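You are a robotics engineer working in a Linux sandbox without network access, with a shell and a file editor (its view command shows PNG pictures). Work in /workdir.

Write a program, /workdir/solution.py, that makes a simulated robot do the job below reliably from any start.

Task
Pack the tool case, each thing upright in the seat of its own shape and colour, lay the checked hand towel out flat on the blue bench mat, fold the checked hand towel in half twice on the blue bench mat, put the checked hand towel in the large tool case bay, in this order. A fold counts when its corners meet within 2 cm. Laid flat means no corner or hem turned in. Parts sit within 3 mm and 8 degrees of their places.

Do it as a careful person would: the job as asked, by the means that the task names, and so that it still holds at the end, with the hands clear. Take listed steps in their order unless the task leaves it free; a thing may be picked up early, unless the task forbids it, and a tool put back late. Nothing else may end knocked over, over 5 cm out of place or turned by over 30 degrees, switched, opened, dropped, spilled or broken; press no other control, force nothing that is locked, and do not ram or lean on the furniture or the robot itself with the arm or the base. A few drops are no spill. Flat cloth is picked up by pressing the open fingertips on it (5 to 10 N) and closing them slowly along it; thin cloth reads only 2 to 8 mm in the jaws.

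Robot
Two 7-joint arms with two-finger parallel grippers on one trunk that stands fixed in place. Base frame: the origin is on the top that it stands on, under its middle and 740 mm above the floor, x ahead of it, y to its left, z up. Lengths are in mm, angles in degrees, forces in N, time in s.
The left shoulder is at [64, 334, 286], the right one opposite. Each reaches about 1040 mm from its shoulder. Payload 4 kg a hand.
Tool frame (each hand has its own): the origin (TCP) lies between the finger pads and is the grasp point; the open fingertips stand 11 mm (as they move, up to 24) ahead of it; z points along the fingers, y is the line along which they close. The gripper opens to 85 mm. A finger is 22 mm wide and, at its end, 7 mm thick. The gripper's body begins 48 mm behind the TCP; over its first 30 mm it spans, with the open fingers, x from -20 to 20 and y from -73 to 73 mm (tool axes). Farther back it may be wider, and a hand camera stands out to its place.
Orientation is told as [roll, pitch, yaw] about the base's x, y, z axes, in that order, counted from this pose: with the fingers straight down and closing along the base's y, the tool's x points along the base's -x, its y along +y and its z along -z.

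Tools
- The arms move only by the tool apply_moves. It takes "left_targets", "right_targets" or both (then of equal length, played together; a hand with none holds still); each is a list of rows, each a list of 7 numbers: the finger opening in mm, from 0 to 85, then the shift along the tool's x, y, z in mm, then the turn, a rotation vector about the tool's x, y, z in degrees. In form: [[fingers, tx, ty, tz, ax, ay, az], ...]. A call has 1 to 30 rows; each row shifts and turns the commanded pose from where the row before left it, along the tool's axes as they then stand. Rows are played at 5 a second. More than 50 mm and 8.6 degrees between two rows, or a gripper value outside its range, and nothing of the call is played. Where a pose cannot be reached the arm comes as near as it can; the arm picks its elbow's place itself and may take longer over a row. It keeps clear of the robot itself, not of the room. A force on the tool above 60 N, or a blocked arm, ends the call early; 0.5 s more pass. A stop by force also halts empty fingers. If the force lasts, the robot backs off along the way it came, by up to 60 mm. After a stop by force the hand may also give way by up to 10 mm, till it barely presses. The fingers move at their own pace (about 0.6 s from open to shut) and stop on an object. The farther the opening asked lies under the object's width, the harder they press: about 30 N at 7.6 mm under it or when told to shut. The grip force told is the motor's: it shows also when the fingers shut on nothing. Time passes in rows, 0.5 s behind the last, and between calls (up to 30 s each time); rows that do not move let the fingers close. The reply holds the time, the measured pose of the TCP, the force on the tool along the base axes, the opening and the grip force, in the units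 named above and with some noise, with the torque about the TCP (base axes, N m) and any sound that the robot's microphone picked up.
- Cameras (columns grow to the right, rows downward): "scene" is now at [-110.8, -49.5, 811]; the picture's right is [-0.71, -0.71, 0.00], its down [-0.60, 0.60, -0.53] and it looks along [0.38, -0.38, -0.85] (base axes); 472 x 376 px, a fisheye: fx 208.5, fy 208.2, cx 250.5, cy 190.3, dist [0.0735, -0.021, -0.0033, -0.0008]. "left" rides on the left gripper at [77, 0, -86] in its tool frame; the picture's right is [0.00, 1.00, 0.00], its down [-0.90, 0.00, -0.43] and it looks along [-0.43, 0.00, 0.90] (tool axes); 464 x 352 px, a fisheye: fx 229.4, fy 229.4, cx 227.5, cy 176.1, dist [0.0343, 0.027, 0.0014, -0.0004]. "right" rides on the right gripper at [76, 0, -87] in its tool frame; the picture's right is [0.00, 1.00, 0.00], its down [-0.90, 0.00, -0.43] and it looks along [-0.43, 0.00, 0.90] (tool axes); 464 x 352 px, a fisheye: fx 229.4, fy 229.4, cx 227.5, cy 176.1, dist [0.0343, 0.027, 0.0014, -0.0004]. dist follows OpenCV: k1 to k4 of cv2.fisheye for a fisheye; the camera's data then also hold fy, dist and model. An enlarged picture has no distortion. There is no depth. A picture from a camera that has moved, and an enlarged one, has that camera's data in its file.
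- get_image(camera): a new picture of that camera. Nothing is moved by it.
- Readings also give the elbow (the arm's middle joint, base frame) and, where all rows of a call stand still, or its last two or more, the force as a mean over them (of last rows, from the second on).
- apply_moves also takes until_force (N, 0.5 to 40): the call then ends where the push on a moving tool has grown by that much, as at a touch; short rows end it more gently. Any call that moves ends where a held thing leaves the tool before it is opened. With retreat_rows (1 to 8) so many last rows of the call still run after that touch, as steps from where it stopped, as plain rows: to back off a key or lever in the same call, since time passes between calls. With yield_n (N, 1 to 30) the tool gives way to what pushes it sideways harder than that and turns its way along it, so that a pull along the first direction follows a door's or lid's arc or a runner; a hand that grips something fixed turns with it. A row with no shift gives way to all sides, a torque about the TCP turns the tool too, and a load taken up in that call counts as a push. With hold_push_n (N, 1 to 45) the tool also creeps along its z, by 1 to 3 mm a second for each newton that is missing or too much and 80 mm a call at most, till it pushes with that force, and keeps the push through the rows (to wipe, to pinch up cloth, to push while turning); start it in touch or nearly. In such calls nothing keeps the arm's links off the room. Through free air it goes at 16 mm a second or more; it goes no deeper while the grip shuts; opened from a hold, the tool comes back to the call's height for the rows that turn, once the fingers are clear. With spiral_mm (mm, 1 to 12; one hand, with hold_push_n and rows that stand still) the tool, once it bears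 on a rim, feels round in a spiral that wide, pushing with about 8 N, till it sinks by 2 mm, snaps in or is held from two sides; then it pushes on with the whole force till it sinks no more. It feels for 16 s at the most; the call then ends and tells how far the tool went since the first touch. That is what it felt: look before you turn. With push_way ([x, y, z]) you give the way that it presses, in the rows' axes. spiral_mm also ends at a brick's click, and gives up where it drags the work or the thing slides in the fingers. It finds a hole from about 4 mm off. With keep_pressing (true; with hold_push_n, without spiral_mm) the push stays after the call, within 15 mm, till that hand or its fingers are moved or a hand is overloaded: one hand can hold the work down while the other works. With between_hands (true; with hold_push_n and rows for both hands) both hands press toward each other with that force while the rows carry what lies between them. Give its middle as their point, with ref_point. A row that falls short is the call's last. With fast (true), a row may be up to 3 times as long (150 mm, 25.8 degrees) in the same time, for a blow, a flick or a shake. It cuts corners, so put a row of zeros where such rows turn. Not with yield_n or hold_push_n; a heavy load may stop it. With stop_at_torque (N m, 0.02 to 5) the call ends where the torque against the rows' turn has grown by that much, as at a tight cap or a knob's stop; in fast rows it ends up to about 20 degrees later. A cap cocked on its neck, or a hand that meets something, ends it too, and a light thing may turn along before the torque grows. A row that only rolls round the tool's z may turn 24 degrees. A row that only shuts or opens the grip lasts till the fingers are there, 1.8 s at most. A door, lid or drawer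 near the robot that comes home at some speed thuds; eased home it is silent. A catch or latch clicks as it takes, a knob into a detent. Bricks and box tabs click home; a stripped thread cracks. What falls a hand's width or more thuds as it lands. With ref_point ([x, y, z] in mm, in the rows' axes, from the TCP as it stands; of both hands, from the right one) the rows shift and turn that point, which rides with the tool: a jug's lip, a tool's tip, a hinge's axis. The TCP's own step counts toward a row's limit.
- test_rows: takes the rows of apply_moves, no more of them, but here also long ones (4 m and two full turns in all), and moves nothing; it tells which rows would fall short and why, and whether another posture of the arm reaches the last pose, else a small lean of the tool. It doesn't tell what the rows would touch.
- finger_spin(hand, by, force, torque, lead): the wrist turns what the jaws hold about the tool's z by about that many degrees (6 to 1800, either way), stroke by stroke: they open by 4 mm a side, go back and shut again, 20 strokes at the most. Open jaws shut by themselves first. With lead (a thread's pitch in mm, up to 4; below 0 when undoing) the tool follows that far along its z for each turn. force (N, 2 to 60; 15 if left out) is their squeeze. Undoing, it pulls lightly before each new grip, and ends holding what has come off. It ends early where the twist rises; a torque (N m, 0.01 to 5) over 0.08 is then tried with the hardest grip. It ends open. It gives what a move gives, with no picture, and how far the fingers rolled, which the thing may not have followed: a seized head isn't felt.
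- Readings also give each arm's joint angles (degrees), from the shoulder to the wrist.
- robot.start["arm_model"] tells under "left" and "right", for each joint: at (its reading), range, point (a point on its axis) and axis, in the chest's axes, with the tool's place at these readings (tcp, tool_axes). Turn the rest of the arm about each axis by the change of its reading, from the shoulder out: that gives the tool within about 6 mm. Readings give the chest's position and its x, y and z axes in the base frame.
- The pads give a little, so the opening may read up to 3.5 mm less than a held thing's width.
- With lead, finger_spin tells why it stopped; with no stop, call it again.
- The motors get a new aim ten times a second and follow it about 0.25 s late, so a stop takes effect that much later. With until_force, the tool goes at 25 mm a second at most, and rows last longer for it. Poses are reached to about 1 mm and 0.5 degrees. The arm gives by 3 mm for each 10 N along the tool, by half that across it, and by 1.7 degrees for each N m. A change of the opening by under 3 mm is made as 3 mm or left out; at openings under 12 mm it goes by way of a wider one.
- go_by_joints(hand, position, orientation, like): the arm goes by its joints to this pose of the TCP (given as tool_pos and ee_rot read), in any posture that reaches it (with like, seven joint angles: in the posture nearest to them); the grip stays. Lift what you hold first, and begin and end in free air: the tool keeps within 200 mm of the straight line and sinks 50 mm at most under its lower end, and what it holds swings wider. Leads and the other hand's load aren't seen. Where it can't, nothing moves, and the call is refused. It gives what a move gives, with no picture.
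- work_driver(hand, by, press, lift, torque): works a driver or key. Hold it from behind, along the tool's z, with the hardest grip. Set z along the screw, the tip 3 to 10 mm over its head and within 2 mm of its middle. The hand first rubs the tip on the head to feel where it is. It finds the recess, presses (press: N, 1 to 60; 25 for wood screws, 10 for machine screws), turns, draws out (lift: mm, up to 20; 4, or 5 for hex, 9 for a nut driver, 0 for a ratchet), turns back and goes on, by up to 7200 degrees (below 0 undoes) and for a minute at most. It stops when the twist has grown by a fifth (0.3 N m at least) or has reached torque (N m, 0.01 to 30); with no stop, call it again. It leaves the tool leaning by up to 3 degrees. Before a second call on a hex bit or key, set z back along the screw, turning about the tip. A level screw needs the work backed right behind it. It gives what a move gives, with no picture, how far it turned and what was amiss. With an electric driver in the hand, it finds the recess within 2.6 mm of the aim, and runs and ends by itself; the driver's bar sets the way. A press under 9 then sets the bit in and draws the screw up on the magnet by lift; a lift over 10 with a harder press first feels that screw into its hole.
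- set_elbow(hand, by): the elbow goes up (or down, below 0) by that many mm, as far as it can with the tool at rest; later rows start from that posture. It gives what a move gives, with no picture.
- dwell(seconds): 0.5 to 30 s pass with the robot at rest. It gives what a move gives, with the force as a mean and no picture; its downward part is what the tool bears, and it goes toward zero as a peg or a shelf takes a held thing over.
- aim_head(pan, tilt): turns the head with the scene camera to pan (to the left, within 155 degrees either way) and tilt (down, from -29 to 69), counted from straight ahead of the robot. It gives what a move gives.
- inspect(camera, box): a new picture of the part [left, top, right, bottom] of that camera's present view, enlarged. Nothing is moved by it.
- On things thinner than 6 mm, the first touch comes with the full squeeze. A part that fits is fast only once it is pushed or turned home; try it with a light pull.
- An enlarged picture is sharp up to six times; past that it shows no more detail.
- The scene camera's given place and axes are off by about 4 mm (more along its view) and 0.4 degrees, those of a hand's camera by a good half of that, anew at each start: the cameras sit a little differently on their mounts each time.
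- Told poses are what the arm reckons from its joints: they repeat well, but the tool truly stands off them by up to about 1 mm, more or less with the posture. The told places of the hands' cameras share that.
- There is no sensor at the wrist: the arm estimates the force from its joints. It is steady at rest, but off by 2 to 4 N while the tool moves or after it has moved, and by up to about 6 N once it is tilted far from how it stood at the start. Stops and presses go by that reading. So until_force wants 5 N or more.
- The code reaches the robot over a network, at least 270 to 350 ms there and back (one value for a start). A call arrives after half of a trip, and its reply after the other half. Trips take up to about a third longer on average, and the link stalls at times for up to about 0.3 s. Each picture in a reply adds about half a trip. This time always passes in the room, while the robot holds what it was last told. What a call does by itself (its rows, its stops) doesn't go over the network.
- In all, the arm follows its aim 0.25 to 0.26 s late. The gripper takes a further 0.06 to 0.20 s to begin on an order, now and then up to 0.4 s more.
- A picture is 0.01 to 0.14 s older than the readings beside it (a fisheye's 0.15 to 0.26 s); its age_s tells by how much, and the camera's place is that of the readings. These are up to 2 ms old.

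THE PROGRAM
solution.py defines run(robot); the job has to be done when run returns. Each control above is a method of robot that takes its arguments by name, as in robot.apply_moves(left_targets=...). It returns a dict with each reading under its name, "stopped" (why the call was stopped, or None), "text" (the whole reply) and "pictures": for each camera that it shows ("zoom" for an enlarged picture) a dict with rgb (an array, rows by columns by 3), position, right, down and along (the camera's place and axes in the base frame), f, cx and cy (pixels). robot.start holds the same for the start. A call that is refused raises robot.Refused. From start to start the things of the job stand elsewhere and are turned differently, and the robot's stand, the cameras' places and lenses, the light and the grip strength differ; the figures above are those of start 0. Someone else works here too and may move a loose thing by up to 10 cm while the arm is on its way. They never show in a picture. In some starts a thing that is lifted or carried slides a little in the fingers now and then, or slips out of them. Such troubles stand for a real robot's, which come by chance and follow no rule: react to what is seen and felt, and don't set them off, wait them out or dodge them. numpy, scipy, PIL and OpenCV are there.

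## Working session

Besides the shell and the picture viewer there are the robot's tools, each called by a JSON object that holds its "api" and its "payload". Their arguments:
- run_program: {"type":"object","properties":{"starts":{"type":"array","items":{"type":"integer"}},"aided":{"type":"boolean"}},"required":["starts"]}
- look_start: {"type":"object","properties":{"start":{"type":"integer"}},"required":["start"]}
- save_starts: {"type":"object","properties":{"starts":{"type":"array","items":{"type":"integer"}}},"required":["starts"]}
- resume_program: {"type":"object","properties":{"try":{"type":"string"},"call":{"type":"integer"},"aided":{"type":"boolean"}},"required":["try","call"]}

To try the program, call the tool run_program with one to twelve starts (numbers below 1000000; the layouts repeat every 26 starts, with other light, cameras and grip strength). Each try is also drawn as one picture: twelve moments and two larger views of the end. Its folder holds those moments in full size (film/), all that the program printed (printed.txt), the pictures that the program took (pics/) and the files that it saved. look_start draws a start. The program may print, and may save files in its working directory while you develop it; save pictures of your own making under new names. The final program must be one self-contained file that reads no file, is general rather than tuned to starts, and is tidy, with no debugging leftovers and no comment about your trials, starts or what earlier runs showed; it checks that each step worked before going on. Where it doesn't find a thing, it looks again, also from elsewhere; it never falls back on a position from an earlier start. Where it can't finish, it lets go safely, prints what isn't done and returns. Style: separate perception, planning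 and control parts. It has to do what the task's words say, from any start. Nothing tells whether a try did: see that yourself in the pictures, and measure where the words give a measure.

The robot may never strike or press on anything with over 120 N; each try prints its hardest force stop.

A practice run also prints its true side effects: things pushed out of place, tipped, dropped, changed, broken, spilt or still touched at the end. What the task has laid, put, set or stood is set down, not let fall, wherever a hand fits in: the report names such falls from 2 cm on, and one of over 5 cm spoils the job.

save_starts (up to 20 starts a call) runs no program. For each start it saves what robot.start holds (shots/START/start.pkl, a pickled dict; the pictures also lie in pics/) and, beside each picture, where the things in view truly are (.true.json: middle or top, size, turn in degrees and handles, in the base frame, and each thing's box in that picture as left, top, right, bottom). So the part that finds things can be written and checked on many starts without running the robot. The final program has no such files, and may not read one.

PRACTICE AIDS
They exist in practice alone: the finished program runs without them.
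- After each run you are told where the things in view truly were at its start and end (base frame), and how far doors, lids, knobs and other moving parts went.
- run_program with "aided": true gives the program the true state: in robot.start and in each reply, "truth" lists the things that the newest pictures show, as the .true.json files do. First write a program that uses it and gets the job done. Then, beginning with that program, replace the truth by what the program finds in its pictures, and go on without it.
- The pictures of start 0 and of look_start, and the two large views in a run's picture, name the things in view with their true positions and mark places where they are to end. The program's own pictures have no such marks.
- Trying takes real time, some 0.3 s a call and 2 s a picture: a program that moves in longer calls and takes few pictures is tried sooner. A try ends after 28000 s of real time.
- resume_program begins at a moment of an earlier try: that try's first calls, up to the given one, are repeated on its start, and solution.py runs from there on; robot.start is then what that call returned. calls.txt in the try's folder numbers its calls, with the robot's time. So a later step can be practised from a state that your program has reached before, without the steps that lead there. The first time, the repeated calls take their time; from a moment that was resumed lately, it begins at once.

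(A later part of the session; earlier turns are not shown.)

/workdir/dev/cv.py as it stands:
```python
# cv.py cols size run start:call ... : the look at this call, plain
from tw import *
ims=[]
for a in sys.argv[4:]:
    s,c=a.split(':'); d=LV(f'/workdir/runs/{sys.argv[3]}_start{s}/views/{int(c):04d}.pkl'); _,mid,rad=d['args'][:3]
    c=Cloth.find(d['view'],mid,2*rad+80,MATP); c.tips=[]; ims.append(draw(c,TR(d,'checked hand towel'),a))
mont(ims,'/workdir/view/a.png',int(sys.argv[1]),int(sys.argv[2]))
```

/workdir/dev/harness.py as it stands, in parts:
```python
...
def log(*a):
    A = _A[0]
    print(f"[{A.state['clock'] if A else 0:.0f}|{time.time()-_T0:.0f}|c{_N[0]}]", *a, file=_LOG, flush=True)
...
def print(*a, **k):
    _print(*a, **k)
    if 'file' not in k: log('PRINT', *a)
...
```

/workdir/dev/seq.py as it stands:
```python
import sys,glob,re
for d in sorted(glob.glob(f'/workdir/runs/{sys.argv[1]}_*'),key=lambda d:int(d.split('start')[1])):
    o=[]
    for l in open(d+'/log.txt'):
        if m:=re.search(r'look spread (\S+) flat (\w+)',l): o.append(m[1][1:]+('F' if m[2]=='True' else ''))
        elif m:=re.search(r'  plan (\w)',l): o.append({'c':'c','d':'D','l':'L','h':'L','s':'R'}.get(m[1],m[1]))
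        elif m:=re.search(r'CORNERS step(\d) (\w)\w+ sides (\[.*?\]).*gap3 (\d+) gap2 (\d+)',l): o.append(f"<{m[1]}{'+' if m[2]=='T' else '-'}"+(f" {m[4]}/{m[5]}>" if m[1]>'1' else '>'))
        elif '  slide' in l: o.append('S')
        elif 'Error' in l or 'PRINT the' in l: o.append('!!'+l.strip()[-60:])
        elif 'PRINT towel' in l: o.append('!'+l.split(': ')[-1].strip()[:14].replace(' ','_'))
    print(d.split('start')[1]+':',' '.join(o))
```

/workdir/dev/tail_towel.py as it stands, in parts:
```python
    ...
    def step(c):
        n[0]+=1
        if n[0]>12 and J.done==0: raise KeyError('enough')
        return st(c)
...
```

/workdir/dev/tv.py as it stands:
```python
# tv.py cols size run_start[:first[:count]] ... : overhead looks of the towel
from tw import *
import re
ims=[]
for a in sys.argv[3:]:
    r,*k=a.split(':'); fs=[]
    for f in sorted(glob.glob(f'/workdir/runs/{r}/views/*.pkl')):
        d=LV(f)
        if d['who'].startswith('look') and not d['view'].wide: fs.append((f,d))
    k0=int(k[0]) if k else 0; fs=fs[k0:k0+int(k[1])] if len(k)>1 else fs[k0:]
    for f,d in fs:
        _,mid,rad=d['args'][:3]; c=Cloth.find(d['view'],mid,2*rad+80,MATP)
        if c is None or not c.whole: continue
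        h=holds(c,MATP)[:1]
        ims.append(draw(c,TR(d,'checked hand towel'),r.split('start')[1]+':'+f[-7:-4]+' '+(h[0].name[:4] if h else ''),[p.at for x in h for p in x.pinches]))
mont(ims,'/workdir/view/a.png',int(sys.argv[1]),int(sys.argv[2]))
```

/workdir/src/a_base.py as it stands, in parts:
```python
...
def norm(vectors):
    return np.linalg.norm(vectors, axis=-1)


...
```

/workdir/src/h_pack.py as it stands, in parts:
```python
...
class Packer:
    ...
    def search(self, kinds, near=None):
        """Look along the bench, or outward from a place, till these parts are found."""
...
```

{"api": "run_program", "payload": {"starts": [0,1,2,3,4,5,6,7,8,9,10,11], "aided": true}}

```text
start 0: the program ran to its end; ended at 557 s after 287 calls; force stops 0; side effects: none; picture: runs/105_start0/film.png
truly, at the start (base frame, mm): solder reel middle [179.0, -442.0, 15.0], turned -141.0 degrees; signal finder middle [254.0, -512.0, 17.0], turned 32.0 degrees; flux tin middle [318.0, -644.0, 11.0], turned -67.0 degrees; aerial splitter middle [394.0, -606.0, 14.0], turned -60.0 degrees; fuse carton middle [450.0, -668.0, 12.0], turned -24.0 degrees; tape roll middle [467.0, -747.0, 10.0], turned -41.0 degrees; meter battery middle [501.0, -810.0, 9.0], turned -27.0 degrees; power adaptor middle [587.0, -825.0, 23.0], turned 40.0 degrees; checked hand towel middle [729.0, -229.0, 20.0], its own corners [[720.0, -305.0, 1.0], [607.0, -207.0, 2.0], [681.0, -145.0, 23.0], [842.0, -226.0, 1.0]], 26% lying open; blue bench mat top [332.0, -269.0, 3.0], turned -45.0 degrees; large tool case bay top [552.0, -530.0, 5.0], turned -45.0 degrees
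truly, at the end (base frame, mm): solder reel middle [179.0, -442.0, 15.0], turned -141.0 degrees; signal finder middle [254.0, -512.0, 17.0], turned 32.0 degrees; flux tin middle [318.0, -644.0, 11.0], turned -67.0 degrees; aerial splitter middle [394.0, -606.0, 14.0], turned -60.0 degrees; fuse carton middle [450.0, -668.0, 12.0], turned -24.0 degrees; tape roll middle [467.0, -747.0, 10.0], turned -41.0 degrees; meter battery middle [501.0, -810.0, 9.0], turned -27.0 degrees; power adaptor middle [587.0, -825.0, 23.0], turned 40.0 degrees; checked hand towel middle [312.0, -303.0, 10.0], its own corners [[106.0, -215.0, 4.0], [329.0, -121.0, 4.0], [389.0, -480.0, 12.0], [392.0, -483.0, 4.0]], 57% lying open; blue bench mat top [332.0, -269.0, 3.0], turned -45.0 degrees; large tool case bay top [552.0, -530.0, 5.0], turned -45.0 degrees
towel, to be folded once: a move was stopped: stopped in row 9 (left hand): the arm was blocked (upper arm on something outside); the commanded pose is now the measured one
'enough'
0 13

start 1: the program ran to its end; ended at 541 s after 277 calls; force stops 0; side effects: none; picture: runs/105_start1/film.png
truly, at the start (base frame, mm): solder reel middle [183.0, -431.0, 15.0], turned -160.0 degrees; signal finder middle [272.0, -546.0, 17.0], turned 46.0 degrees; flux tin middle [234.0, -493.0, 11.0], turned 138.0 degrees; aerial splitter middle [393.0, -630.0, 14.0], turned 12.0 degrees; fuse carton middle [331.0, -584.0, 12.0], turned 70.0 degrees; tape roll middle [453.0, -687.0, 10.0], turned -71.0 degrees; meter battery middle [506.0, -786.0, 9.0], turned 42.0 degrees; power adaptor middle [582.0, -822.0, 23.0], turned 143.0 degrees; checked hand towel middle [736.0, -272.0, 18.0], its own corners [[732.0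, -341.0, 1.0], [607.0, -272.0, 2.0], [673.0, -214.0, 22.0], [891.0, -256.0, 25.0]], 31% lying open; blue bench mat top [332.0, -269.0, 3.0], turned -45.0 degrees; large tool case bay top [552.0, -530.0, 5.0], turned -45.0 degrees; tool case middle [605.0, -583.0, 18.0], turned -45.0 degrees
truly, at the end (base frame, mm): solder reel middle [183.0, -431.0, 15.0], turned -160.0 degrees; signal finder middle [272.0, -546.0, 17.0], turned 46.0 degrees; flux tin middle [234.0, -493.0, 11.0], turned 138.0 degrees; aerial splitter middle [393.0, -630.0, 14.0], turned 12.0 degrees; fuse carton middle [331.0, -584.0, 12.0], turned 70.0 degrees; tape roll middle [453.0, -687.0, 10.0], turned -71.0 degrees; meter battery middle [506.0, -786.0, 9.0], turned 42.0 degrees; power adaptor middle [582.0, -822.0, 23.0], turned 143.0 degrees; checked hand towel middle [498.0, -109.0, 8.0], its own corners [[577.0, -280.0, 11.0], [556.0, -278.0, 7.0], [381.0, 58.0, 18.0], [384.0, 54.0, 31.0]], 34% lying open; blue bench mat top [332.0, -269.0, 3.0], turned -45.0 degrees; large tool case bay top [552.0, -530.0, 5.0], turned -45.0 degrees
towel, to be laid flat: the fingers hold no cloth
towel, to be folded once: a move was stopped: stopped in row 9 (left hand): the arm was blocked (upper arm on something outside); the commanded pose is now the measured one
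'enough'
0 13

start 2: the program ran to its end; ended at 541 s after 272 calls; force stops 0; side effects: none; picture: runs/105_start2/film.png
truly, at the start (base frame, mm): solder reel middle [227.0, -470.0, 15.0], turned -146.0 degrees; signal finder middle [272.0, -550.0, 17.0], turned 72.0 degrees; flux tin middle [182.0, -400.0, 11.0], turned -103.0 degrees; aerial splitter middle [335.0, -629.0, 14.0], turned -76.0 degrees; fuse carton middle [445.0, -650.0, 12.0], turned -127.0 degrees; tape roll middle [431.0, -732.0, 10.0], turned -99.0 degrees; meter battery middle [526.0, -777.0, 9.0], turned -133.0 degrees; power adaptor middle [566.0, -833.0, 23.0], turned -47.0 degrees; checked hand towel middle [669.0, -272.0, 19.0], its own corners [[649.0, -323.0, 1.0], [561.0, -227.0, 2.0], [594.0, -211.0, 1.0], [771.0, -286.0, 1.0]], 21% lying open; blue bench mat top [332.0, -269.0, 3.0], turned -45.0 degrees; large tool case bay top [552.0, -530.0, 5.0], turned -45.0 degrees
truly, at the end (base frame, mm): solder reel middle [227.0, -470.0, 15.0], turned -146.0 degrees; signal finder middle [272.0, -550.0, 17.0], turned 72.0 degrees; flux tin middle [182.0, -400.0, 11.0], turned -103.0 degrees; aerial splitter middle [335.0, -629.0, 14.0], turned -76.0 degrees; fuse carton middle [445.0, -650.0, 12.0], turned -127.0 degrees; tape roll middle [431.0, -732.0, 10.0], turned -99.0 degrees; meter battery middle [526.0, -777.0, 9.0], turned -133.0 degrees; power adaptor middle [566.0, -833.0, 23.0], turned -47.0 degrees; checked hand towel middle [344.0, -277.0, 6.0], its own corners [[128.0, -219.0, 4.0], [311.0, -44.0, 4.0], [569.0, -337.0, 4.0], [393.0, -474.0, 15.0]], 92% lying open; blue bench mat top [332.0, -269.0, 3.0], turned -45.0 degrees; large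 tool case bay top [552.0, -530.0, 5.0], turned -45.0 degrees
'enough'
0 13

start 3: the program ran to its end; ended at 412 s after 217 calls; force stops 0; side effects: none; picture: runs/105_start3/film.png
truly, at the start (base frame, mm): solder reel middle [172.0, -413.0, 15.0], turned -13.0 degrees; signal finder middle [259.0, -521.0, 17.0], turned 127.0 degrees; flux tin middle [306.0, -597.0, 11.0], turned 53.0 degrees; aerial splitter middle [379.0, -615.0, 14.0], turned -105.0 degrees; fuse carton middle [410.0, -684.0, 12.0], turned -62.0 degrees; tape roll middle [449.0, -745.0, 10.0], turned -56.0 degrees; meter battery middle [540.0, -761.0, 9.0], turned 41.0 degrees; power adaptor middle [590.0, -827.0, 23.0], turned 50.0 degrees; checked hand towel middle [703.0, -238.0, 23.0], its own corners [[706.0, -314.0, 1.0], [574.0, -245.0, 2.0], [639.0, -192.0, 8.0], [803.0, -220.0, 1.0]], 23% lying open; blue bench mat top [332.0, -269.0, 3.0], turned -45.0 degrees; large tool case bay top [552.0, -530.0, 5.0], turned -45.0 degrees; tool case middle [605.0, -583.0, 18.0], turned -45.0 degrees
truly, at the end (base frame, mm): solder reel middle [172.0, -413.0, 15.0], turned -13.0 degrees; signal finder middle [259.0, -521.0, 17.0], turned 127.0 degrees; flux tin middle [306.0, -597.0, 11.0], turned 53.0 degrees; aerial splitter middle [379.0, -615.0, 14.0], turned -105.0 degrees; fuse carton middle [410.0, -684.0, 12.0], turned -62.0 degrees; tape roll middle [449.0, -745.0, 10.0], turned -56.0 degrees; meter battery middle [540.0, -761.0, 9.0], turned 41.0 degrees; power adaptor middle [590.0, -827.0, 23.0], turned 50.0 degrees; checked hand towel middle [556.0, -524.0, 11.0], its own corners [[455.0, -536.0, 6.0], [452.0, -539.0, 7.0], [443.0, -540.0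, 6.0], [452.0, -538.0, 10.0]], 25% lying open; blue bench mat top [332.0, -269.0, 3.0], turned -45.0 degrees; large tool case bay top [552.0, -530.0, 5.0], turned -45.0 degrees; tool case middle [605.0, -583.0, 18.0], turned -45.0 degrees
towel, to be laid flat: the fingers hold no cloth
4 9

start 4: the program ran to its end; ended at 586 s after 278 calls; force stops 0; side effects: none; picture: runs/105_start4/film.png
truly, at the start (base frame, mm): solder reel middle [238.0, -555.0, 15.0], turned 25.0 degrees; signal finder middle [226.0, -458.0, 17.0], turned 139.0 degrees; flux tin middle [379.0, -594.0, 11.0], turned 162.0 degrees; aerial splitter middle [161.0, -483.0, 14.0], turned 138.0 degrees; fuse carton middle [413.0, -667.0, 12.0], turned 30.0 degrees; tape roll middle [446.0, -738.0, 10.0], turned -50.0 degrees; meter battery middle [519.0, -757.0, 9.0], turned 53.0 degrees; power adaptor middle [572.0, -847.0, 23.0], turned 123.0 degrees; checked hand towel middle [736.0, -211.0, 25.0], its own corners [[736.0, -271.0, 1.0], [607.0, -192.0, 2.0], [699.0, -164.0, 23.0], [861.0, -225.0, 52.0]], 21% lying open; blue bench mat top [332.0, -269.0, 3.0], turned -45.0 degrees; large tool case bay top [552.0, -530.0, 5.0], turned -45.0 degrees
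truly, at the end (base frame, mm): solder reel middle [238.0, -555.0, 15.0], turned 25.0 degrees; signal finder middle [226.0, -458.0, 17.0], turned 139.0 degrees; flux tin middle [379.0, -594.0, 11.0], turned 162.0 degrees; aerial splitter middle [161.0, -483.0, 14.0], turned 138.0 degrees; fuse carton middle [413.0, -667.0, 12.0], turned 30.0 degrees; tape roll middle [446.0, -738.0, 10.0], turned -50.0 degrees; meter battery middle [519.0, -757.0, 9.0], turned 53.0 degrees; power adaptor middle [572.0, -847.0, 23.0], turned 123.0 degrees; checked hand towel middle [552.0, -524.0, 11.0], its own corners [[436.0, -544.0, 6.0], [439.0, -544.0, 8.0], [438.0, -546.0, 13.0], [449.0, -533.0, 10.0]], 25% lying open; blue bench mat top [332.0, -269.0, 3.0], turned -45.0 degrees; large tool case bay top [552.0, -530.0, 5.0], turned -45.0 degrees; tool case middle [605.0, -583.0, 18.0], turned -45.0 degrees
4 12

start 5: the program ran to its end; ended at 502 s after 250 calls; force stops 0; side effects: none; picture: runs/105_start5/film.png
truly, at the start (base frame, mm): solder reel middle [184.0, -495.0, 15.0], turned 69.0 degrees; signal finder middle [256.0, -540.0, 17.0], turned 43.0 degrees; flux tin middle [287.0, -605.0, 11.0], turned -20.0 degrees; aerial splitter middle [351.0, -658.0, 14.0], turned 45.0 degrees; fuse carton middle [383.0, -687.0, 12.0], turned 138.0 degrees; tape roll middle [455.0, -695.0, 10.0], turned -132.0 degrees; meter battery middle [491.0, -750.0, 9.0], turned 70.0 degrees; power adaptor middle [558.0, -808.0, 23.0], turned 44.0 degrees; checked hand towel middle [696.0, -190.0, 22.0], its own corners [[689.0, -255.0, 1.0], [564.0, -183.0, 2.0], [660.0, -127.0, 1.0], [811.0, -204.0, 1.0]], 27% lying open; blue bench mat top [332.0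, -269.0, 3.0], turned -45.0 degrees; large tool case bay top [552.0, -530.0, 5.0], turned -45.0 degrees
truly, at the end (base frame, mm): solder reel middle [184.0, -495.0, 15.0], turned 69.0 degrees; signal finder middle [256.0, -540.0, 17.0], turned 43.0 degrees; flux tin middle [287.0, -605.0, 11.0], turned -20.0 degrees; fuse carton middle [383.0, -687.0, 12.0], turned 138.0 degrees; tape roll middle [455.0, -695.0, 10.0], turned -132.0 degrees; meter battery middle [491.0, -750.0, 9.0], turned 70.0 degrees; power adaptor middle [558.0, -808.0, 23.0], turned 44.0 degrees; checked hand towel middle [461.0, -140.0, 4.0], its own corners [[248.0, -71.0, 4.0], [427.0, 73.0, 3.0], [693.0, -189.0, 1.0], [524.0, -352.0, 4.0]], 92% lying open; blue bench mat top [332.0, -269.0, 3.0], turned -45.0 degrees; large tool case bay top [552.0, -530.0, 5.0], turned -45.0 degrees
'enough'
0 13

start 6: the program ran to its end; ended at 541 s after 266 calls; force stops 0; side effects: none; picture: runs/105_start6/film.png
truly, at the start (base frame, mm): solder reel middle [230.0, -521.0, 15.0], turned -146.0 degrees; signal finder middle [157.0, -435.0, 17.0], turned 116.0 degrees; flux tin middle [323.0, -541.0, 11.0], turned -148.0 degrees; aerial splitter middle [346.0, -647.0, 14.0], turned -172.0 degrees; fuse carton middle [433.0, -668.0, 12.0], turned -70.0 degrees; tape roll middle [268.0, -584.0, 10.0], turned 142.0 degrees; meter battery middle [470.0, -744.0, 9.0], turned 11.0 degrees; power adaptor middle [559.0, -823.0, 23.0], turned -30.0 degrees; checked hand towel middle [657.0, -214.0, 22.0], its own corners [[667.0, -289.0, 1.0], [530.0, -219.0, 2.0], [620.0, -153.0, 10.0], [711.0, -300.0, 17.0]], 25% lying open; blue bench mat top [332.0, -269.0, 3.0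], turned -45.0 degrees; large tool case bay top [552.0, -530.0, 5.0], turned -45.0 degrees; tool case middle [605.0, -583.0, 18.0], turned -45.0 degrees
truly, at the end (base frame, mm): signal finder middle [157.0, -435.0, 17.0], turned 116.0 degrees; flux tin middle [323.0, -541.0, 11.0], turned -148.0 degrees; aerial splitter middle [346.0, -647.0, 14.0], turned -172.0 degrees; fuse carton middle [433.0, -668.0, 12.0], turned -70.0 degrees; tape roll middle [268.0, -584.0, 10.0], turned 142.0 degrees; meter battery middle [470.0, -744.0, 9.0], turned 11.0 degrees; power adaptor middle [559.0, -823.0, 23.0], turned -30.0 degrees; checked hand towel middle [366.0, -204.0, 10.0], its own corners [[587.0, -259.0, 1.0], [408.0, -303.0, 4.0], [167.0, -76.0, 22.0], [350.0, -167.0, 4.0]], 53% lying open; blue bench mat top [332.0, -269.0, 3.0], turned -45.0 degrees; large tool case bay top [552.0, -530.0, 5.0], turned -45.0 degrees
'enough'
0 13

start 7: the program ran to its end; ended at 551 s after 267 calls; force stops 0; side effects: none; picture: runs/105_start7/film.png
truly, at the start (base frame, mm): solder reel middle [269.0, -480.0, 15.0], turned -136.0 degrees; signal finder middle [169.0, -443.0, 17.0], turned 62.0 degrees; flux tin middle [335.0, -571.0, 11.0], turned 112.0 degrees; aerial splitter middle [393.0, -614.0, 14.0], turned 162.0 degrees; fuse carton middle [249.0, -544.0, 12.0], turned 48.0 degrees; tape roll middle [420.0, -700.0, 10.0], turned -11.0 degrees; meter battery middle [503.0, -800.0, 9.0], turned 165.0 degrees; power adaptor middle [588.0, -827.0, 23.0], turned 51.0 degrees; checked hand towel middle [713.0, -225.0, 22.0], its own corners [[693.0, -289.0, 1.0], [576.0, -203.0, 2.0], [685.0, -142.0, 8.0], [827.0, -214.0, 1.0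]], 27% lying open; blue bench mat top [332.0, -269.0, 3.0], turned -45.0 degrees; large tool case bay top [552.0, -530.0, 5.0], turned -45.0 degrees; tool case middle [605.0, -583.0, 18.0], turned -45.0 degrees
truly, at the end (base frame, mm): solder reel middle [269.0, -480.0, 15.0], turned -136.0 degrees; signal finder middle [169.0, -443.0, 17.0], turned 62.0 degrees; flux tin middle [335.0, -571.0, 11.0], turned 112.0 degrees; aerial splitter middle [393.0, -614.0, 14.0], turned 162.0 degrees; tape roll middle [420.0, -700.0, 10.0], turned -11.0 degrees; meter battery middle [503.0, -800.0, 9.0], turned 165.0 degrees; power adaptor middle [588.0, -827.0, 23.0], turned 51.0 degrees; checked hand towel middle [477.0, -115.0, 11.0], its own corners [[680.0, -181.0, 1.0], [499.0, -240.0, 4.0], [416.0, 80.0, 5.0], [465.0, 27.0, 1.0]], 45% lying open; blue bench mat top [332.0, -269.0, 3.0], turned -45.0 degrees; large tool case bay top [552.0, -530.0, 5.0], turned -45.0 degrees
'enough'
0 13

start 8: the program ran to its end; ended at 391 s after 191 calls; force stops 0; side effects: none; picture: runs/105_start8/film.png
truly, at the start (base frame, mm): solder reel middle [190.0, -445.0, 15.0], turned 143.0 degrees; signal finder middle [274.0, -539.0, 17.0], turned 69.0 degrees; flux tin middle [335.0, -586.0, 11.0], turned -45.0 degrees; aerial splitter middle [362.0, -642.0, 14.0], turned 67.0 degrees; fuse carton middle [428.0, -658.0, 12.0], turned -45.0 degrees; tape roll middle [467.0, -718.0, 10.0], turned -152.0 degrees; meter battery middle [534.0, -756.0, 9.0], turned 83.0 degrees; power adaptor middle [570.0, -815.0, 23.0], turned 37.0 degrees; checked hand towel middle [683.0, -213.0, 17.0], its own corners [[677.0, -291.0, 1.0], [551.0, -204.0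, 2.0], [622.0, -146.0, 10.0], [797.0, -165.0, -3.0]], 30% lying open; blue bench mat top [332.0, -269.0, 3.0], turned -45.0 degrees; large tool case bay top [552.0, -530.0, 5.0], turned -45.0 degrees; tool case middle [605.0, -583.0, 18.0], turned -45.0 degrees
truly, at the end (base frame, mm): solder reel middle [190.0, -445.0, 15.0], turned 143.0 degrees; signal finder middle [274.0, -539.0, 17.0], turned 69.0 degrees; flux tin middle [335.0, -586.0, 11.0], turned -45.0 degrees; aerial splitter middle [362.0, -642.0, 14.0], turned 67.0 degrees; fuse carton middle [428.0, -658.0, 12.0], turned -45.0 degrees; tape roll middle [467.0, -718.0, 10.0], turned -152.0 degrees; meter battery middle [534.0, -756.0, 9.0], turned 83.0 degrees; power adaptor middle [570.0, -815.0, 23.0], turned 37.0 degrees; checked hand towel middle [553.0, -522.0, 12.0], its own corners [[454.0, -540.0, 6.0], [456.0, -545.0, 8.0], [443.0, -535.0, 6.0], [447.0, -533.0, 8.0]], 25% lying open; blue bench mat top [332.0, -269.0, 3.0], turned -45.0 degrees; large tool case bay top [552.0, -530.0, 5.0], turned -45.0 degrees; tool case middle [605.0, -583.0, 18.0], turned -45.0 degrees
4 8

start 9: the program ran to its end; ended at 473 s after 243 calls; force stops 0; side effects: none; picture: runs/105_start9/film.png
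truly, at the start (base frame, mm): solder reel middle [288.0, -554.0, 15.0], turned 153.0 degrees; signal finder middle [223.0, -499.0, 17.0], turned 45.0 degrees; flux tin middle [353.0, -568.0, 11.0], turned -50.0 degrees; aerial splitter middle [374.0, -643.0, 14.0], turned 58.0 degrees; fuse carton middle [423.0, -674.0, 12.0], turned -42.0 degrees; tape roll middle [443.0, -748.0, 10.0], turned -129.0 degrees; meter battery middle [543.0, -766.0, 9.0], turned -58.0 degrees; power adaptor middle [571.0, -840.0, 23.0], turned 57.0 degrees; checked hand towel middle [658.0, -225.0, 24.0], its own corners [[665.0, -280.0, 1.0], [540.0, -219.0, 2.0], [615.0, -164.0, 42.0], [785.0, -229.0, 1.0]], 21% lying open; blue bench mat top [332.0, -269.0, 3.0], turned -45.0 degrees; large tool case bay top [552.0, -530.0, 5.0], turned -45.0 degrees; tool case middle [605.0, -583.0, 18.0], turned -45.0 degrees
truly, at the end (base frame, mm): solder reel middle [288.0, -554.0, 15.0], turned 153.0 degrees; signal finder middle [223.0, -499.0, 17.0], turned 45.0 degrees; flux tin middle [353.0, -568.0, 11.0], turned -50.0 degrees; aerial splitter middle [374.0, -643.0, 14.0], turned 58.0 degrees; fuse carton middle [423.0, -674.0, 12.0], turned -42.0 degrees; tape roll middle [443.0, -748.0, 10.0], turned -129.0 degrees; meter battery middle [543.0, -766.0, 9.0], turned -58.0 degrees; power adaptor middle [571.0, -840.0, 23.0], turned 57.0 degrees; checked hand towel middle [480.0, -127.0, 8.0], its own corners [[423.0, -174.0, 6.0], [369.0, 76.0, 5.0], [454.0, -279.0, 8.0], [673.0, -245.0, 1.0]], 49% lying open; blue bench mat top [332.0, -269.0, 3.0], turned -45.0 degrees; large tool case bay top [552.0, -530.0, 5.0], turned -45.0 degrees
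towel, to be laid flat: the fingers hold no cloth
towel, to be laid flat: the fingers hold no cloth
towel, to be laid flat: the fingers hold no cloth
'enough'
0 13

start 10: the program ran to its end; ended at 534 s after 272 calls; force stops 0; side effects: none; picture: runs/105_start10/film.png
truly, at the start (base frame, mm): solder reel middle [204.0, -430.0, 15.0], turned 37.0 degrees; signal finder middle [255.0, -528.0, 17.0], turned 34.0 degrees; flux tin middle [347.0, -566.0, 11.0], turned -24.0 degrees; aerial splitter middle [331.0, -660.0, 14.0], turned -132.0 degrees; fuse carton middle [392.0, -722.0, 12.0], turned 119.0 degrees; tape roll middle [486.0, -718.0, 10.0], turned 55.0 degrees; meter battery middle [437.0, -632.0, 9.0], turned 139.0 degrees; power adaptor middle [558.0, -804.0, 23.0], turned 163.0 degrees; checked hand towel middle [674.0, -198.0, 19.0], its own corners [[642.0, -291.0, 3.0], [530.0, -177.0, 2.0], [631.0, -108.0, 1.0], [776.0, -199.0, 3.0]], 30% lying open; blue bench mat top [332.0, -269.0, 3.0], turned -45.0 degrees; large tool case bay top [552.0, -530.0, 5.0], turned -45.0 degrees
truly, at the end (base frame, mm): solder reel middle [204.0, -430.0, 15.0], turned 37.0 degrees; signal finder middle [255.0, -528.0, 17.0], turned 34.0 degrees; flux tin middle [347.0, -566.0, 11.0], turned -24.0 degrees; aerial splitter middle [331.0, -660.0, 14.0], turned -132.0 degrees; fuse carton middle [392.0, -722.0, 12.0], turned 119.0 degrees; tape roll middle [486.0, -718.0, 10.0], turned 55.0 degrees; meter battery middle [437.0, -632.0, 9.0], turned 139.0 degrees; power adaptor middle [558.0, -804.0, 23.0], turned 163.0 degrees; checked hand towel middle [552.0, -524.0, 10.0], its own corners [[437.0, -549.0, 6.0], [439.0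, -551.0, 9.0], [438.0, -548.0, 14.0], [446.0, -531.0, 7.0]], 26% lying open; blue bench mat top [332.0, -269.0, 3.0], turned -45.0 degrees; large tool case bay top [552.0, -530.0, 5.0], turned -45.0 degrees; tool case middle [605.0, -583.0, 18.0], turned -45.0 degrees
towel, to be laid flat: the fingers hold no cloth
4 12

start 11: the program ran to its end; ended at 547 s after 287 calls; force stops 0; side effects: none; picture: runs/105_start11/film.png
truly, at the start (base frame, mm): solder reel middle [158.0, -398.0, 15.0], turned -87.0 degrees; signal finder middle [244.0, -496.0, 17.0], turned -146.0 degrees; flux tin middle [294.0, -593.0, 11.0], turned 87.0 degrees; aerial splitter middle [350.0, -663.0, 14.0], turned 175.0 degrees; fuse carton middle [446.0, -667.0, 12.0], turned -23.0 degrees; tape roll middle [405.0, -725.0, 10.0], turned 139.0 degrees; meter battery middle [503.0, -777.0, 9.0], turned 119.0 degrees; power adaptor middle [574.0, -813.0, 23.0], turned 135.0 degrees; checked hand towel middle [736.0, -216.0, 22.0], its own corners [[737.0, -274.0, 1.0], [608.0, -202.0, 2.0], [688.0, -162.0, 14.0], [854.0, -257.0, 23.0]], 22% lying open; blue bench mat top [332.0, -269.0, 3.0], turned -45.0 degrees; large tool case bay top [552.0, -530.0, 5.0], turned -45.0 degrees
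truly, at the end (base frame, mm): solder reel middle [158.0, -398.0, 15.0], turned -87.0 degrees; signal finder middle [244.0, -496.0, 17.0], turned -146.0 degrees; flux tin middle [294.0, -593.0, 11.0], turned 87.0 degrees; aerial splitter middle [350.0, -663.0, 14.0], turned 175.0 degrees; fuse carton middle [446.0, -667.0, 12.0], turned -23.0 degrees; tape roll middle [405.0, -725.0, 10.0], turned 139.0 degrees; meter battery middle [503.0, -777.0, 9.0], turned 119.0 degrees; power adaptor middle [574.0, -813.0, 23.0], turned 135.0 degrees; checked hand towel middle [344.0, -270.0, 7.0], its own corners [[577.0, -310.0, 4.0], [378.0, -478.0, 16.0], [127.0, -223.0, 4.0], [279.0, -91.0, 4.0]], 86% lying open; blue bench mat top [332.0, -269.0, 3.0], turned -45.0 degrees; large tool case bay top [552.0, -530.0, 5.0], turned -45.0 degrees
'enough'
0 13
```

```bash
cd /workdir; python3 dev/seq.py 105 | cut -c1-260; cat > dev/folds.py <<'EOF'
import sys,glob,re,numpy as np
J=lambda x:str(x).replace(' ','')
for d in sorted(glob.glob(f'/workdir/runs/{sys.argv[1]}_*'),key=lambda d:int(d.split('start')[1])):
    last=None; at=[]; s=d.split('start')[1]
    for l in open(d+'/log.txt'):
        c=re.search(r'\|c(\d+)\]',l); c=c[1] if c else ''
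        if m:=re.search(r' AT (\w+) (\w+) (\[\[.*\]\]) (.*)',l): at.append((m[1],m[2],np.array(eval(m[3])),eval(m[4])))
        elif m:=re.search(r'CORNERS step(\d) (\w)\w+ sides (\[.*?\]) (\[\[.*\]\]) gap3 (\d+) gap2 (\d+) open (\S+) top (\S+)',l):
            if last==c: continue
            last=c; q=np.array(eval(m[4])); k=m[1]; D=np.linalg.norm(q[:,None]-q[None],axis=2)
            if k=='1': print(s,'c'+c,'flat',J(m[3]),m[7],'top',m[8][:-2])
            elif at:
                w=[a for a in at if a[1]=='carry']; w=[x[0] for x in w[-1][3]] if w else ''
                if k=='2':
                    f=at[0][2]; o=np.lexsort((f[:,1]>f[:,1].mean(),f[:,0]>f[:,0].mean())); p=q[o]
                    print(s,'c'+c,' F1',m[2],J(m[3]),'w',J(w),'top',J(p[0]),J(p[2]),'bottom-top',J(p[1]-p[0]),J(p[3]-p[2]),'gap',m[5],'z',m[8][:-2])
                else:
                    if k=='3':
                        f=at[0][2]; order=np.lexsort((q[:,2],)); left=f[:,0]<f[:,0].mean()
                        g=[a[2] for a in at if a[1] in('gather','carry')]; mv=np.abs(g[2][:,0]-g[1][:,0]) if len(g)>2 else np.zeros(4)
                        outer=np.array([i in TOP for i in range(4)]); o=[np.flatnonzero((left==a)&(outer==b))[0] for a,b in((0,1),(0,0),(1,0),(1,1))]
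                    p=q[o]
                    print(s,'c'+c,'  F2' if k=='3' else '  BAY',m[2],J(m[3]),'w',J(w),*(['gathered',mv[o[0]]+mv[o[3]],mv[o[1]]+mv[o[2]]] if k=='3' else []),'top',J(p[0]),'next',*[J(x-p[0]) for x in p[1:]],'GAP',round(D.max()),'z',m[8][:-2])
                if k=='2': TOP=(o[0],o[2])
            at=[]
        elif 'PRINT towel, to be' in l and 'laid flat' not in l: print(s,'c'+c,'!',l.split('to be')[1].strip()[:110]); at=[]
EOF
python3 dev/folds.py 105
```

```text
0: .25 c .45 D .56 L .41 L .42 D .55 L .42 D .51 L .95 R .93 R .98F <1+> !the_arm_was_bl .52 L .57
1: .29 c .44 D .52 L .35 c .49 D .54 L !the_fingers_ho .31 L .50 L .95 S .98F <1+> !the_arm_was_bl .50 L .48 D .32
2: .20 c .48 D .55 L .97 R .94 S .00F <1+> .51 <2+ 13/13> .29 <3- 63/63> <2- 63/63> c .34 L .60 c .55 D .55 L .92
3: .22 c .49 D !the_fingers_ho .47 D .58 L .97 R .96 R .98F <1+> .51 <2+ 3/2> .27 <3+ 13/13> .24 <4+ 13/13>
4: .23 c .33 L .45 L .82 L .80 D .47 L .85 R .84 R .96 S .00F <1+> .51 <2+ 3/2> .26 <3+ 17/16> .23 <4+ 17/17>
5: .27 c .60 D .53 L .90 R .85 S .91 R .90 S .91 R .91 S .91 R .91 S .91 R .90
6: .24 c .34 c .32 c .43 D .43 L .87 R .84 L .97 S .00F <1+> .51 <2+ 19/11> .27 <3- 53/53> <2- 53/53> c .39 c .52
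7: .26 c .59 D .56 L .80 L .94 R .92 S .98F <1+> .49 <2+ 9/9> .28 <3- 39/39> <2- 39/39> c .25 c .26 c .40 L .42
8: .28 c .44 D .55 L .88 L .95 S .00F <1+> .51 <2+ 3/2> .26 <3+ 18/16> .22 <4+ 17/16>
9: .21 c !the_fingers_ho .21 c !the_fingers_ho .24 c !the_fingers_ho .23 c .51 L .77 L .86 S .89 R .84 S .89 R .84 L .81 D .47
10: .29 c .43 D .54 L .42 L .43 D !the_fingers_ho .43 D .56 L .96 R .92 S .00F <1+> .51 <2+ 17/15> .27 <3+ 24/24> .24 <4+ 21/21>
11: .22 c .27 c .30 c .39 D .56 L .83 D .56 L .82 D .49 L .83 D .55 L .83 L .84
0 c245 flat [385,271,391,267] 0.96 top 21
0 c258 ! folded once: a move was stopped: stopped in row 9 (left hand): the arm was blocked (upper arm on something out
1 c213 flat [383,272,387,271] 0.99 top 31
1 c226 ! folded once: a move was stopped: stopped in row 9 (left hand): the arm was blocked (upper arm on something out
2 c129 flat [389,274,388,276] 1.0 top 11
2 c149  F1 T [393,139,393,136] w [1.5,2.5] top [224534] [619569] bottom-top [2122] [33-1] gap 13 z 25
2 c172   F2 F [198,167,209,135] w [4.0,4.0] gathered 37 29 top [411329] next [20-1] [3552-5] [1117-5] GAP 63 z 20
3 c158 flat [384,272,393,272] 0.97 top 21
3 c178  F1 T [399,139,391,139] w [2.4,2.9] top [2275411] [623516] bottom-top [21-1] [1-2-2] gap 3 z 15
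3 c200   F2 T [205,148,203,136] w [4.0,5.1] gathered 40 29 top [426488] next [7-3-3] [610-4] [07-4] GAP 13 z 25
3 c217   BAY T [132,198,136,189] w [34.4,7.7] top [700-6110] next [-5-8-4] [1-1-3] [13-4] GAP 13 z 26
4 c217 flat [385,275,393,275] 1.0 top 11
4 c238  F1 T [398,136,393,140] w [2.4,2.7] top [2265312] [623544] bottom-top [21-2] [110] gap 3 z 15
4 c261   F2 T [204,144,202,135] w [3.7,4.4] gathered 30 25 top [418445] next [1564] [1210-1] [63-1] GAP 17 z 29
4 c278   BAY T [130,189,134,192] w [33.7,6.1] top [694-5910] next [2-173] [1-14-2] [-1-17-4] GAP 17 z 34
6 c189 flat [392,274,391,272] 1.0 top 16
6 c209  F1 T [395,137,393,137] w [2.8,2.3] top [2365026] [625518] bottom-top [78-16] [22-1] gap 19 z 26
6 c231   F2 F [215,149,196,136] w [3.9,10.8] gathered 32 28 top [423646] next [223820] [453-2] [90-2] GAP 53 z 33
7 c150 flat [389,273,384,270] 0.99 top 15
7 c170  F1 T [394,134,394,136] w [2.0,2.4] top [221614] [616465] bottom-top [760] [11-1] gap 9 z 31
7 c193   F2 F [205,163,203,135] w [2.7,4.4] gathered 39 32 top [412334] next [19111] [20340] [11221] GAP 39 z 29
8 c131 flat [387,274,389,275] 0.99 top 13
8 c151  F1 T [398,138,396,138] w [3.0,2.2] top [2245315] [622515] bottom-top [12-2] [-20-1] gap 3 z 18
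8 c174   F2 T [201,140,201,138] w [4.4,4.8] gathered 27 26 top [4295319] next [-1-4-4] [-411-13] [-5-1-14] GAP 18 z 22
8 c191   BAY T [128,195,132,174] w [34.4,8.5] top [693-618] next [-1-5-2] [15-20] [100-2] GAP 16 z 28
10 c213 flat [388,275,388,273] 1.0 top 12
10 c233  F1 T [400,139,393,137] w [1.6,2.6] top [226536] [620528] bottom-top [2158] [03-2] gap 17 z 24
10 c255   F2 T [207,152,198,136] w [3.8,6.4] gathered 39 30 top [421434] next [1253] [12210] [4130] GAP 24 z 23
10 c272   BAY T [135,194,127,197] w [33.6,6.7] top [691-607] next [6-177] [9-192] [6-19-1] GAP 21 z 36
```

```bash
cd /workdir; for s in 2 6 7 3; do echo == $s; grep -E " AT across" runs/105_start$s/log.txt | tail -5 | sed -E 's/^.*AT across//; s/, /,/g'; done; grep -B3 -h "blocked" runs/105_start[01]/log.txt | grep -v "AT\|PRINT" | sed -E 's/ (e|F)\[[^]]*\]//g' | tr -s ' '| cut -c1-260; cd dev; python3 cv.py 4 380 105 2:172 6:231 7:193 10:255 3:200 4:261 8:174 6:209 3:217 4:278 8:191 10:272
```

```text
== 2
 carry [[581,57,7],[579,56,8],[258,64,4],[251,78,8]] [(4.0,4),(3.5,23)]
 carry [[517,41,23],[519,34,31],[483,57,8],[460,84,4]] [(4.0,3),(3.5,23)]
 carry [[461,35,4],[459,34,7],[460,54,4],[458,84,4]] [(4.0,3),(3.5,22)]
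 carry [[413,32,7],[410,31,8],[422,49,4],[446,84,4]] [(4.0,4),(4.0,23)]
 release [[413,32,8],[411,32,9],[422,49,4],[446,84,4]] [(34.0,0),(34.0,0)]
== 6
 carry [[266,67,23],[270,74,11],[594,72,6],[589,69,6]] [(3.9,9),(10.3,38)]
 carry [[474,67,8],[462,105,4],[533,97,4],[501,71,20]] [(3.9,9),(10.3,38)]
 carry [[454,63,4],[448,107,4],[517,96,5],[482,64,4]] [(3.9,10),(10.8,37)]
 carry [[432,64,5],[427,117,4],[443,102,29],[422,66,6]] [(3.9,10),(10.8,38)]
 release [[432,64,4],[427,117,4],[445,102,26],[423,64,6]] [(34.0,0),(34.0,0)]
== 7
 carry [[259,71,4],[259,79,4],[592,61,4],[582,54,4]] [(2.7,28),(4.8,28)]
 carry [[492,62,8],[495,71,4],[514,53,6],[511,42,28]] [(2.7,28),(4.8,28)]
 carry [[468,62,5],[480,73,4],[485,48,4],[456,38,4]] [(2.7,28),(4.4,28)]
 carry [[423,55,5],[432,67,4],[431,44,5],[411,32,4]] [(2.7,28),(4.4,28)]
 release [[423,55,5],[432,67,4],[431,44,5],[412,33,4]] [(34.3,0),(34.3,0)]
== 3
 carry [[262,71,10],[261,73,9],[598,63,5],[585,60,5]] [(4.0,3),(5.1,23)]
 carry [[487,66,8],[487,71,4],[514,60,6],[509,56,15]] [(4.0,4),(5.1,23)]
 carry [[474,63,4],[483,67,4],[487,55,4],[486,53,5]] [(4.0,4),(5.1,23)]
 carry [[426,55,4],[431,58,4],[433,45,5],[425,49,8]] [(4.0,4),(5.1,23)]
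 release [[426,55,4],[432,58,4],[433,45,5],[426,48,8]] [(34.4,0),(33.9,0)]
[497|624|c257] carry<lay l [241.6 67. 126. 180.2 -0. -14.5 0. ] w2.8 gf8.5 j[58, 32, -6, 101, -16, 43, -7] el232 r [607.6 65.4 125.4 180. 0.3 -14.7 0. ] w2.5 gf29.4 j[3, 34, 4, 98, 10, 59, -50] el-20 
[501|632|c258] carry<lay l [245.1 168.1 44.7 178.5 0.1 -29.8 0. ] w2.8 gf8.6 j[27, 45, -18, 108, -31, 35, 34] el375 r [608.6 175.3 38. 180.1 0. -30. 0. ] w2.5 gf29.9 j[16, 60, 6, 66, 11, 79, -60] el123 stopped in row 9 (left hand): the arm was blocked (upper a
--
[442|565|c225] carry<lay l [241.1 67.3 125.8 180. 0.3 -15.2 0. ] w2.7 gf7.6 j[58, 32, -4, 102, -18, 42, -4] el230 r [610.6 64.3 125.6 180. 0.2 -15. 0. ] w2.7 gf4.8 j[7, 35, 10, 97, 6, 59, -46] el-7 
[445|573|c226] carry<lay l [244.6 176.9 39.2 178.7 0.2 -29.8 0. ] w2.7 gf8.0 j[25, 46, -18, 108, -30, 34, 34] el384 r [611.7 179.2 33.4 180. -0.1 -29.8 0. ] w2.7 gf4.8 j[18, 62, 12, 65, 6, 79, -57] el134 stopped in row 9 (left hand): the arm was blocked (upper
[447|577|c227] release<give_up l [243.9 163.1 47.1 178.9 0.4 -29.8 34. ] w33.5 gf0.0 j[27, 45, -19, 109, -31, 34, 32] el374 r [611.6 163.7 42.4 179.9 -0.1 -29.8 34. ] w33.9 gf0.0 j[17, 59, 12, 68, 7, 77, -57] el126 the left upper arm leant on something, up to 
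[448|581|c228] release<give_up l [240.2 189.2 62.9 178.3 -0.6 -29.9 34. ] w33.5 gf0.0 j[24, 43, -18, 108, -29, 39, 33] el384 r [611.5 202.6 63.1 180. 0.1 -29.6 34. ] w33.9 gf0.0 j[18, 62, 12, 58, 6, 85, -57] el136 stopped in row 4 (left hand): the arm was bloc
[450|581|c229] release<give_up l [243.8 193.8 74.1 178. 0.2 -29.8 34. ] w33.5 gf0.1 j[23, 42, -18, 107, -29, 40, 33] el384 r [612.2 199.6 71.8 180. 0. -29.7 34. ] w33.9 gf0.2 j[18, 61, 12, 59, 6, 86, -57] el133 stopped in row 4 (left hand): the arm was blocked
```

View /workdir/view/a.png

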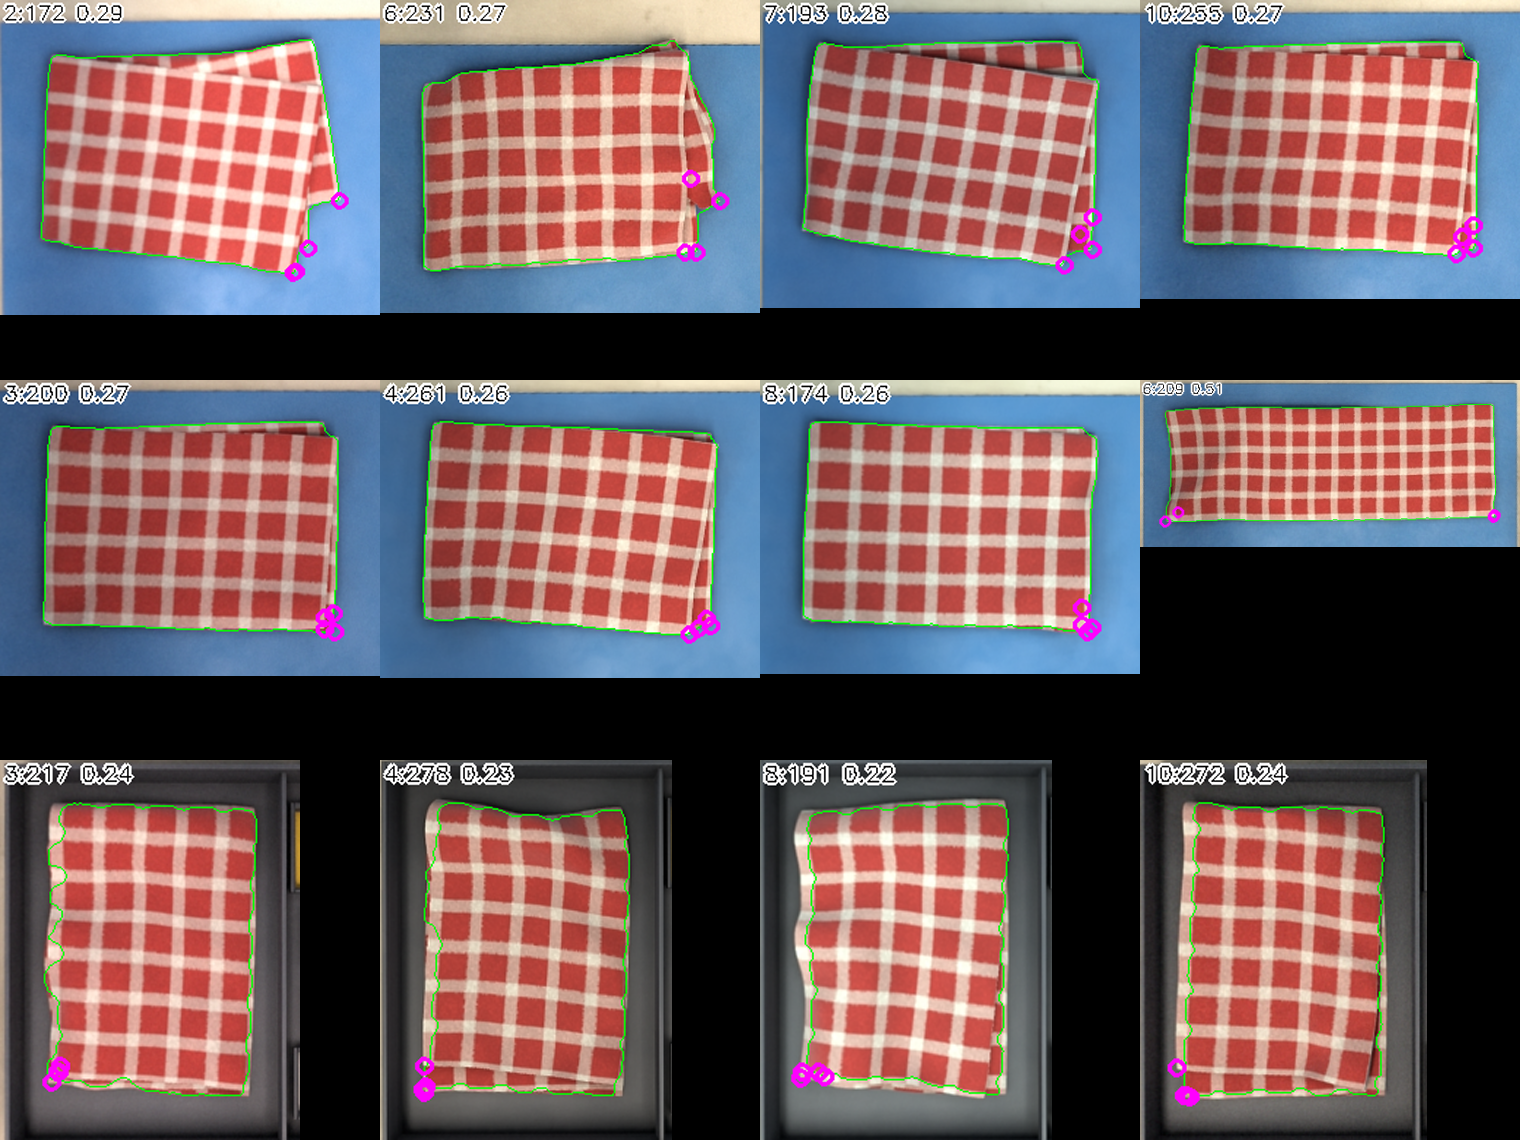

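```bash
cd /workdir; for s in 0 1 2 3 4 6 7 8 10; do echo -n "$s: "; awk '/hover<fold_lengthwise l/{on=1;n=0} on&&/(hover<fold_lengthwise|pinch<fold_lengthwise|carry<lay) l/{match($0,/j\[[^]]*\] el-?[0-9]+/); split(substr($0,RSTART+2,RLENGTH),a,/[],] */); printf "%s/%s ",a[3],a[8]; if(++n==5)on=0}' runs/105_start$s/log.txt; echo; done; cd dev; python3 tv.py 5 300 105_start5:3:5 105_start11:4:5 105_start9:5:5; grep -h NEARLY ../runs/105_start5/log.txt | head -5 | cut -c1-170
```

```text
0: 5/el155  4/el136 r 4/el129 r -6/el232 r -18/el375 r 
1: 7/el154  6/el135 r 7/el123 r -4/el230 r -18/el384 r 
2: 10/el146  8/el127 r 9/el119 r -2/el224 r -16/el382 r 
3: 23/el110  18/el93 r 22/el89 r 12/el187 r -1/el329 r 
4: 19/el126  16/el107 r 19/el97 r 10/el192 r -4/el341 r 
6: 18/el126  16/el105 r 19/el96 r 10/el192 r -4/el339 r 
7: 12/el143  11/el118 r 13/el112 r 4/el209 r -11/el365 r 
8: 14/el139  11/el119 r 13/el111 r 4/el209 r -12/el368 r 
10: 25/el111  20/el91 r 26/el82 r 16/el177 r 2/el317 r 
[177|201|c97] NEARLY [[224, -71, 13], [234, 191, 5], [625, 154, 4], [607, -74, 10]] [365, 230, 390, 281] [9, 7, 4, 8] 0.91
[177|201|c97] NEARLY [[224, -71, 13], [234, 191, 5], [625, 154, 4], [607, -74, 10]] [365, 230, 390, 281] [9, 7, 4, 8] 0.91
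[246|287|c129] NEARLY [[229, -58, 4], [230, 185, 4], [623, 181, 4], [619, -61, 4]] [386, 249, 389, 249] [2, 1, 3, 1] 0.93
[246|287|c129] NEARLY [[229, -58, 4], [230, 185, 4], [623, 181, 4], [619, -61, 4]] [386, 249, 389, 249] [2, 1, 3, 1] 0.93
[285|328|c150] NEARLY [[228, 123, 4], [232, 349, 1], [622, 353, 1], [621, 123, 4]] [393, 253, 379, 251] [4, 10, 7, 7] 0.94
```

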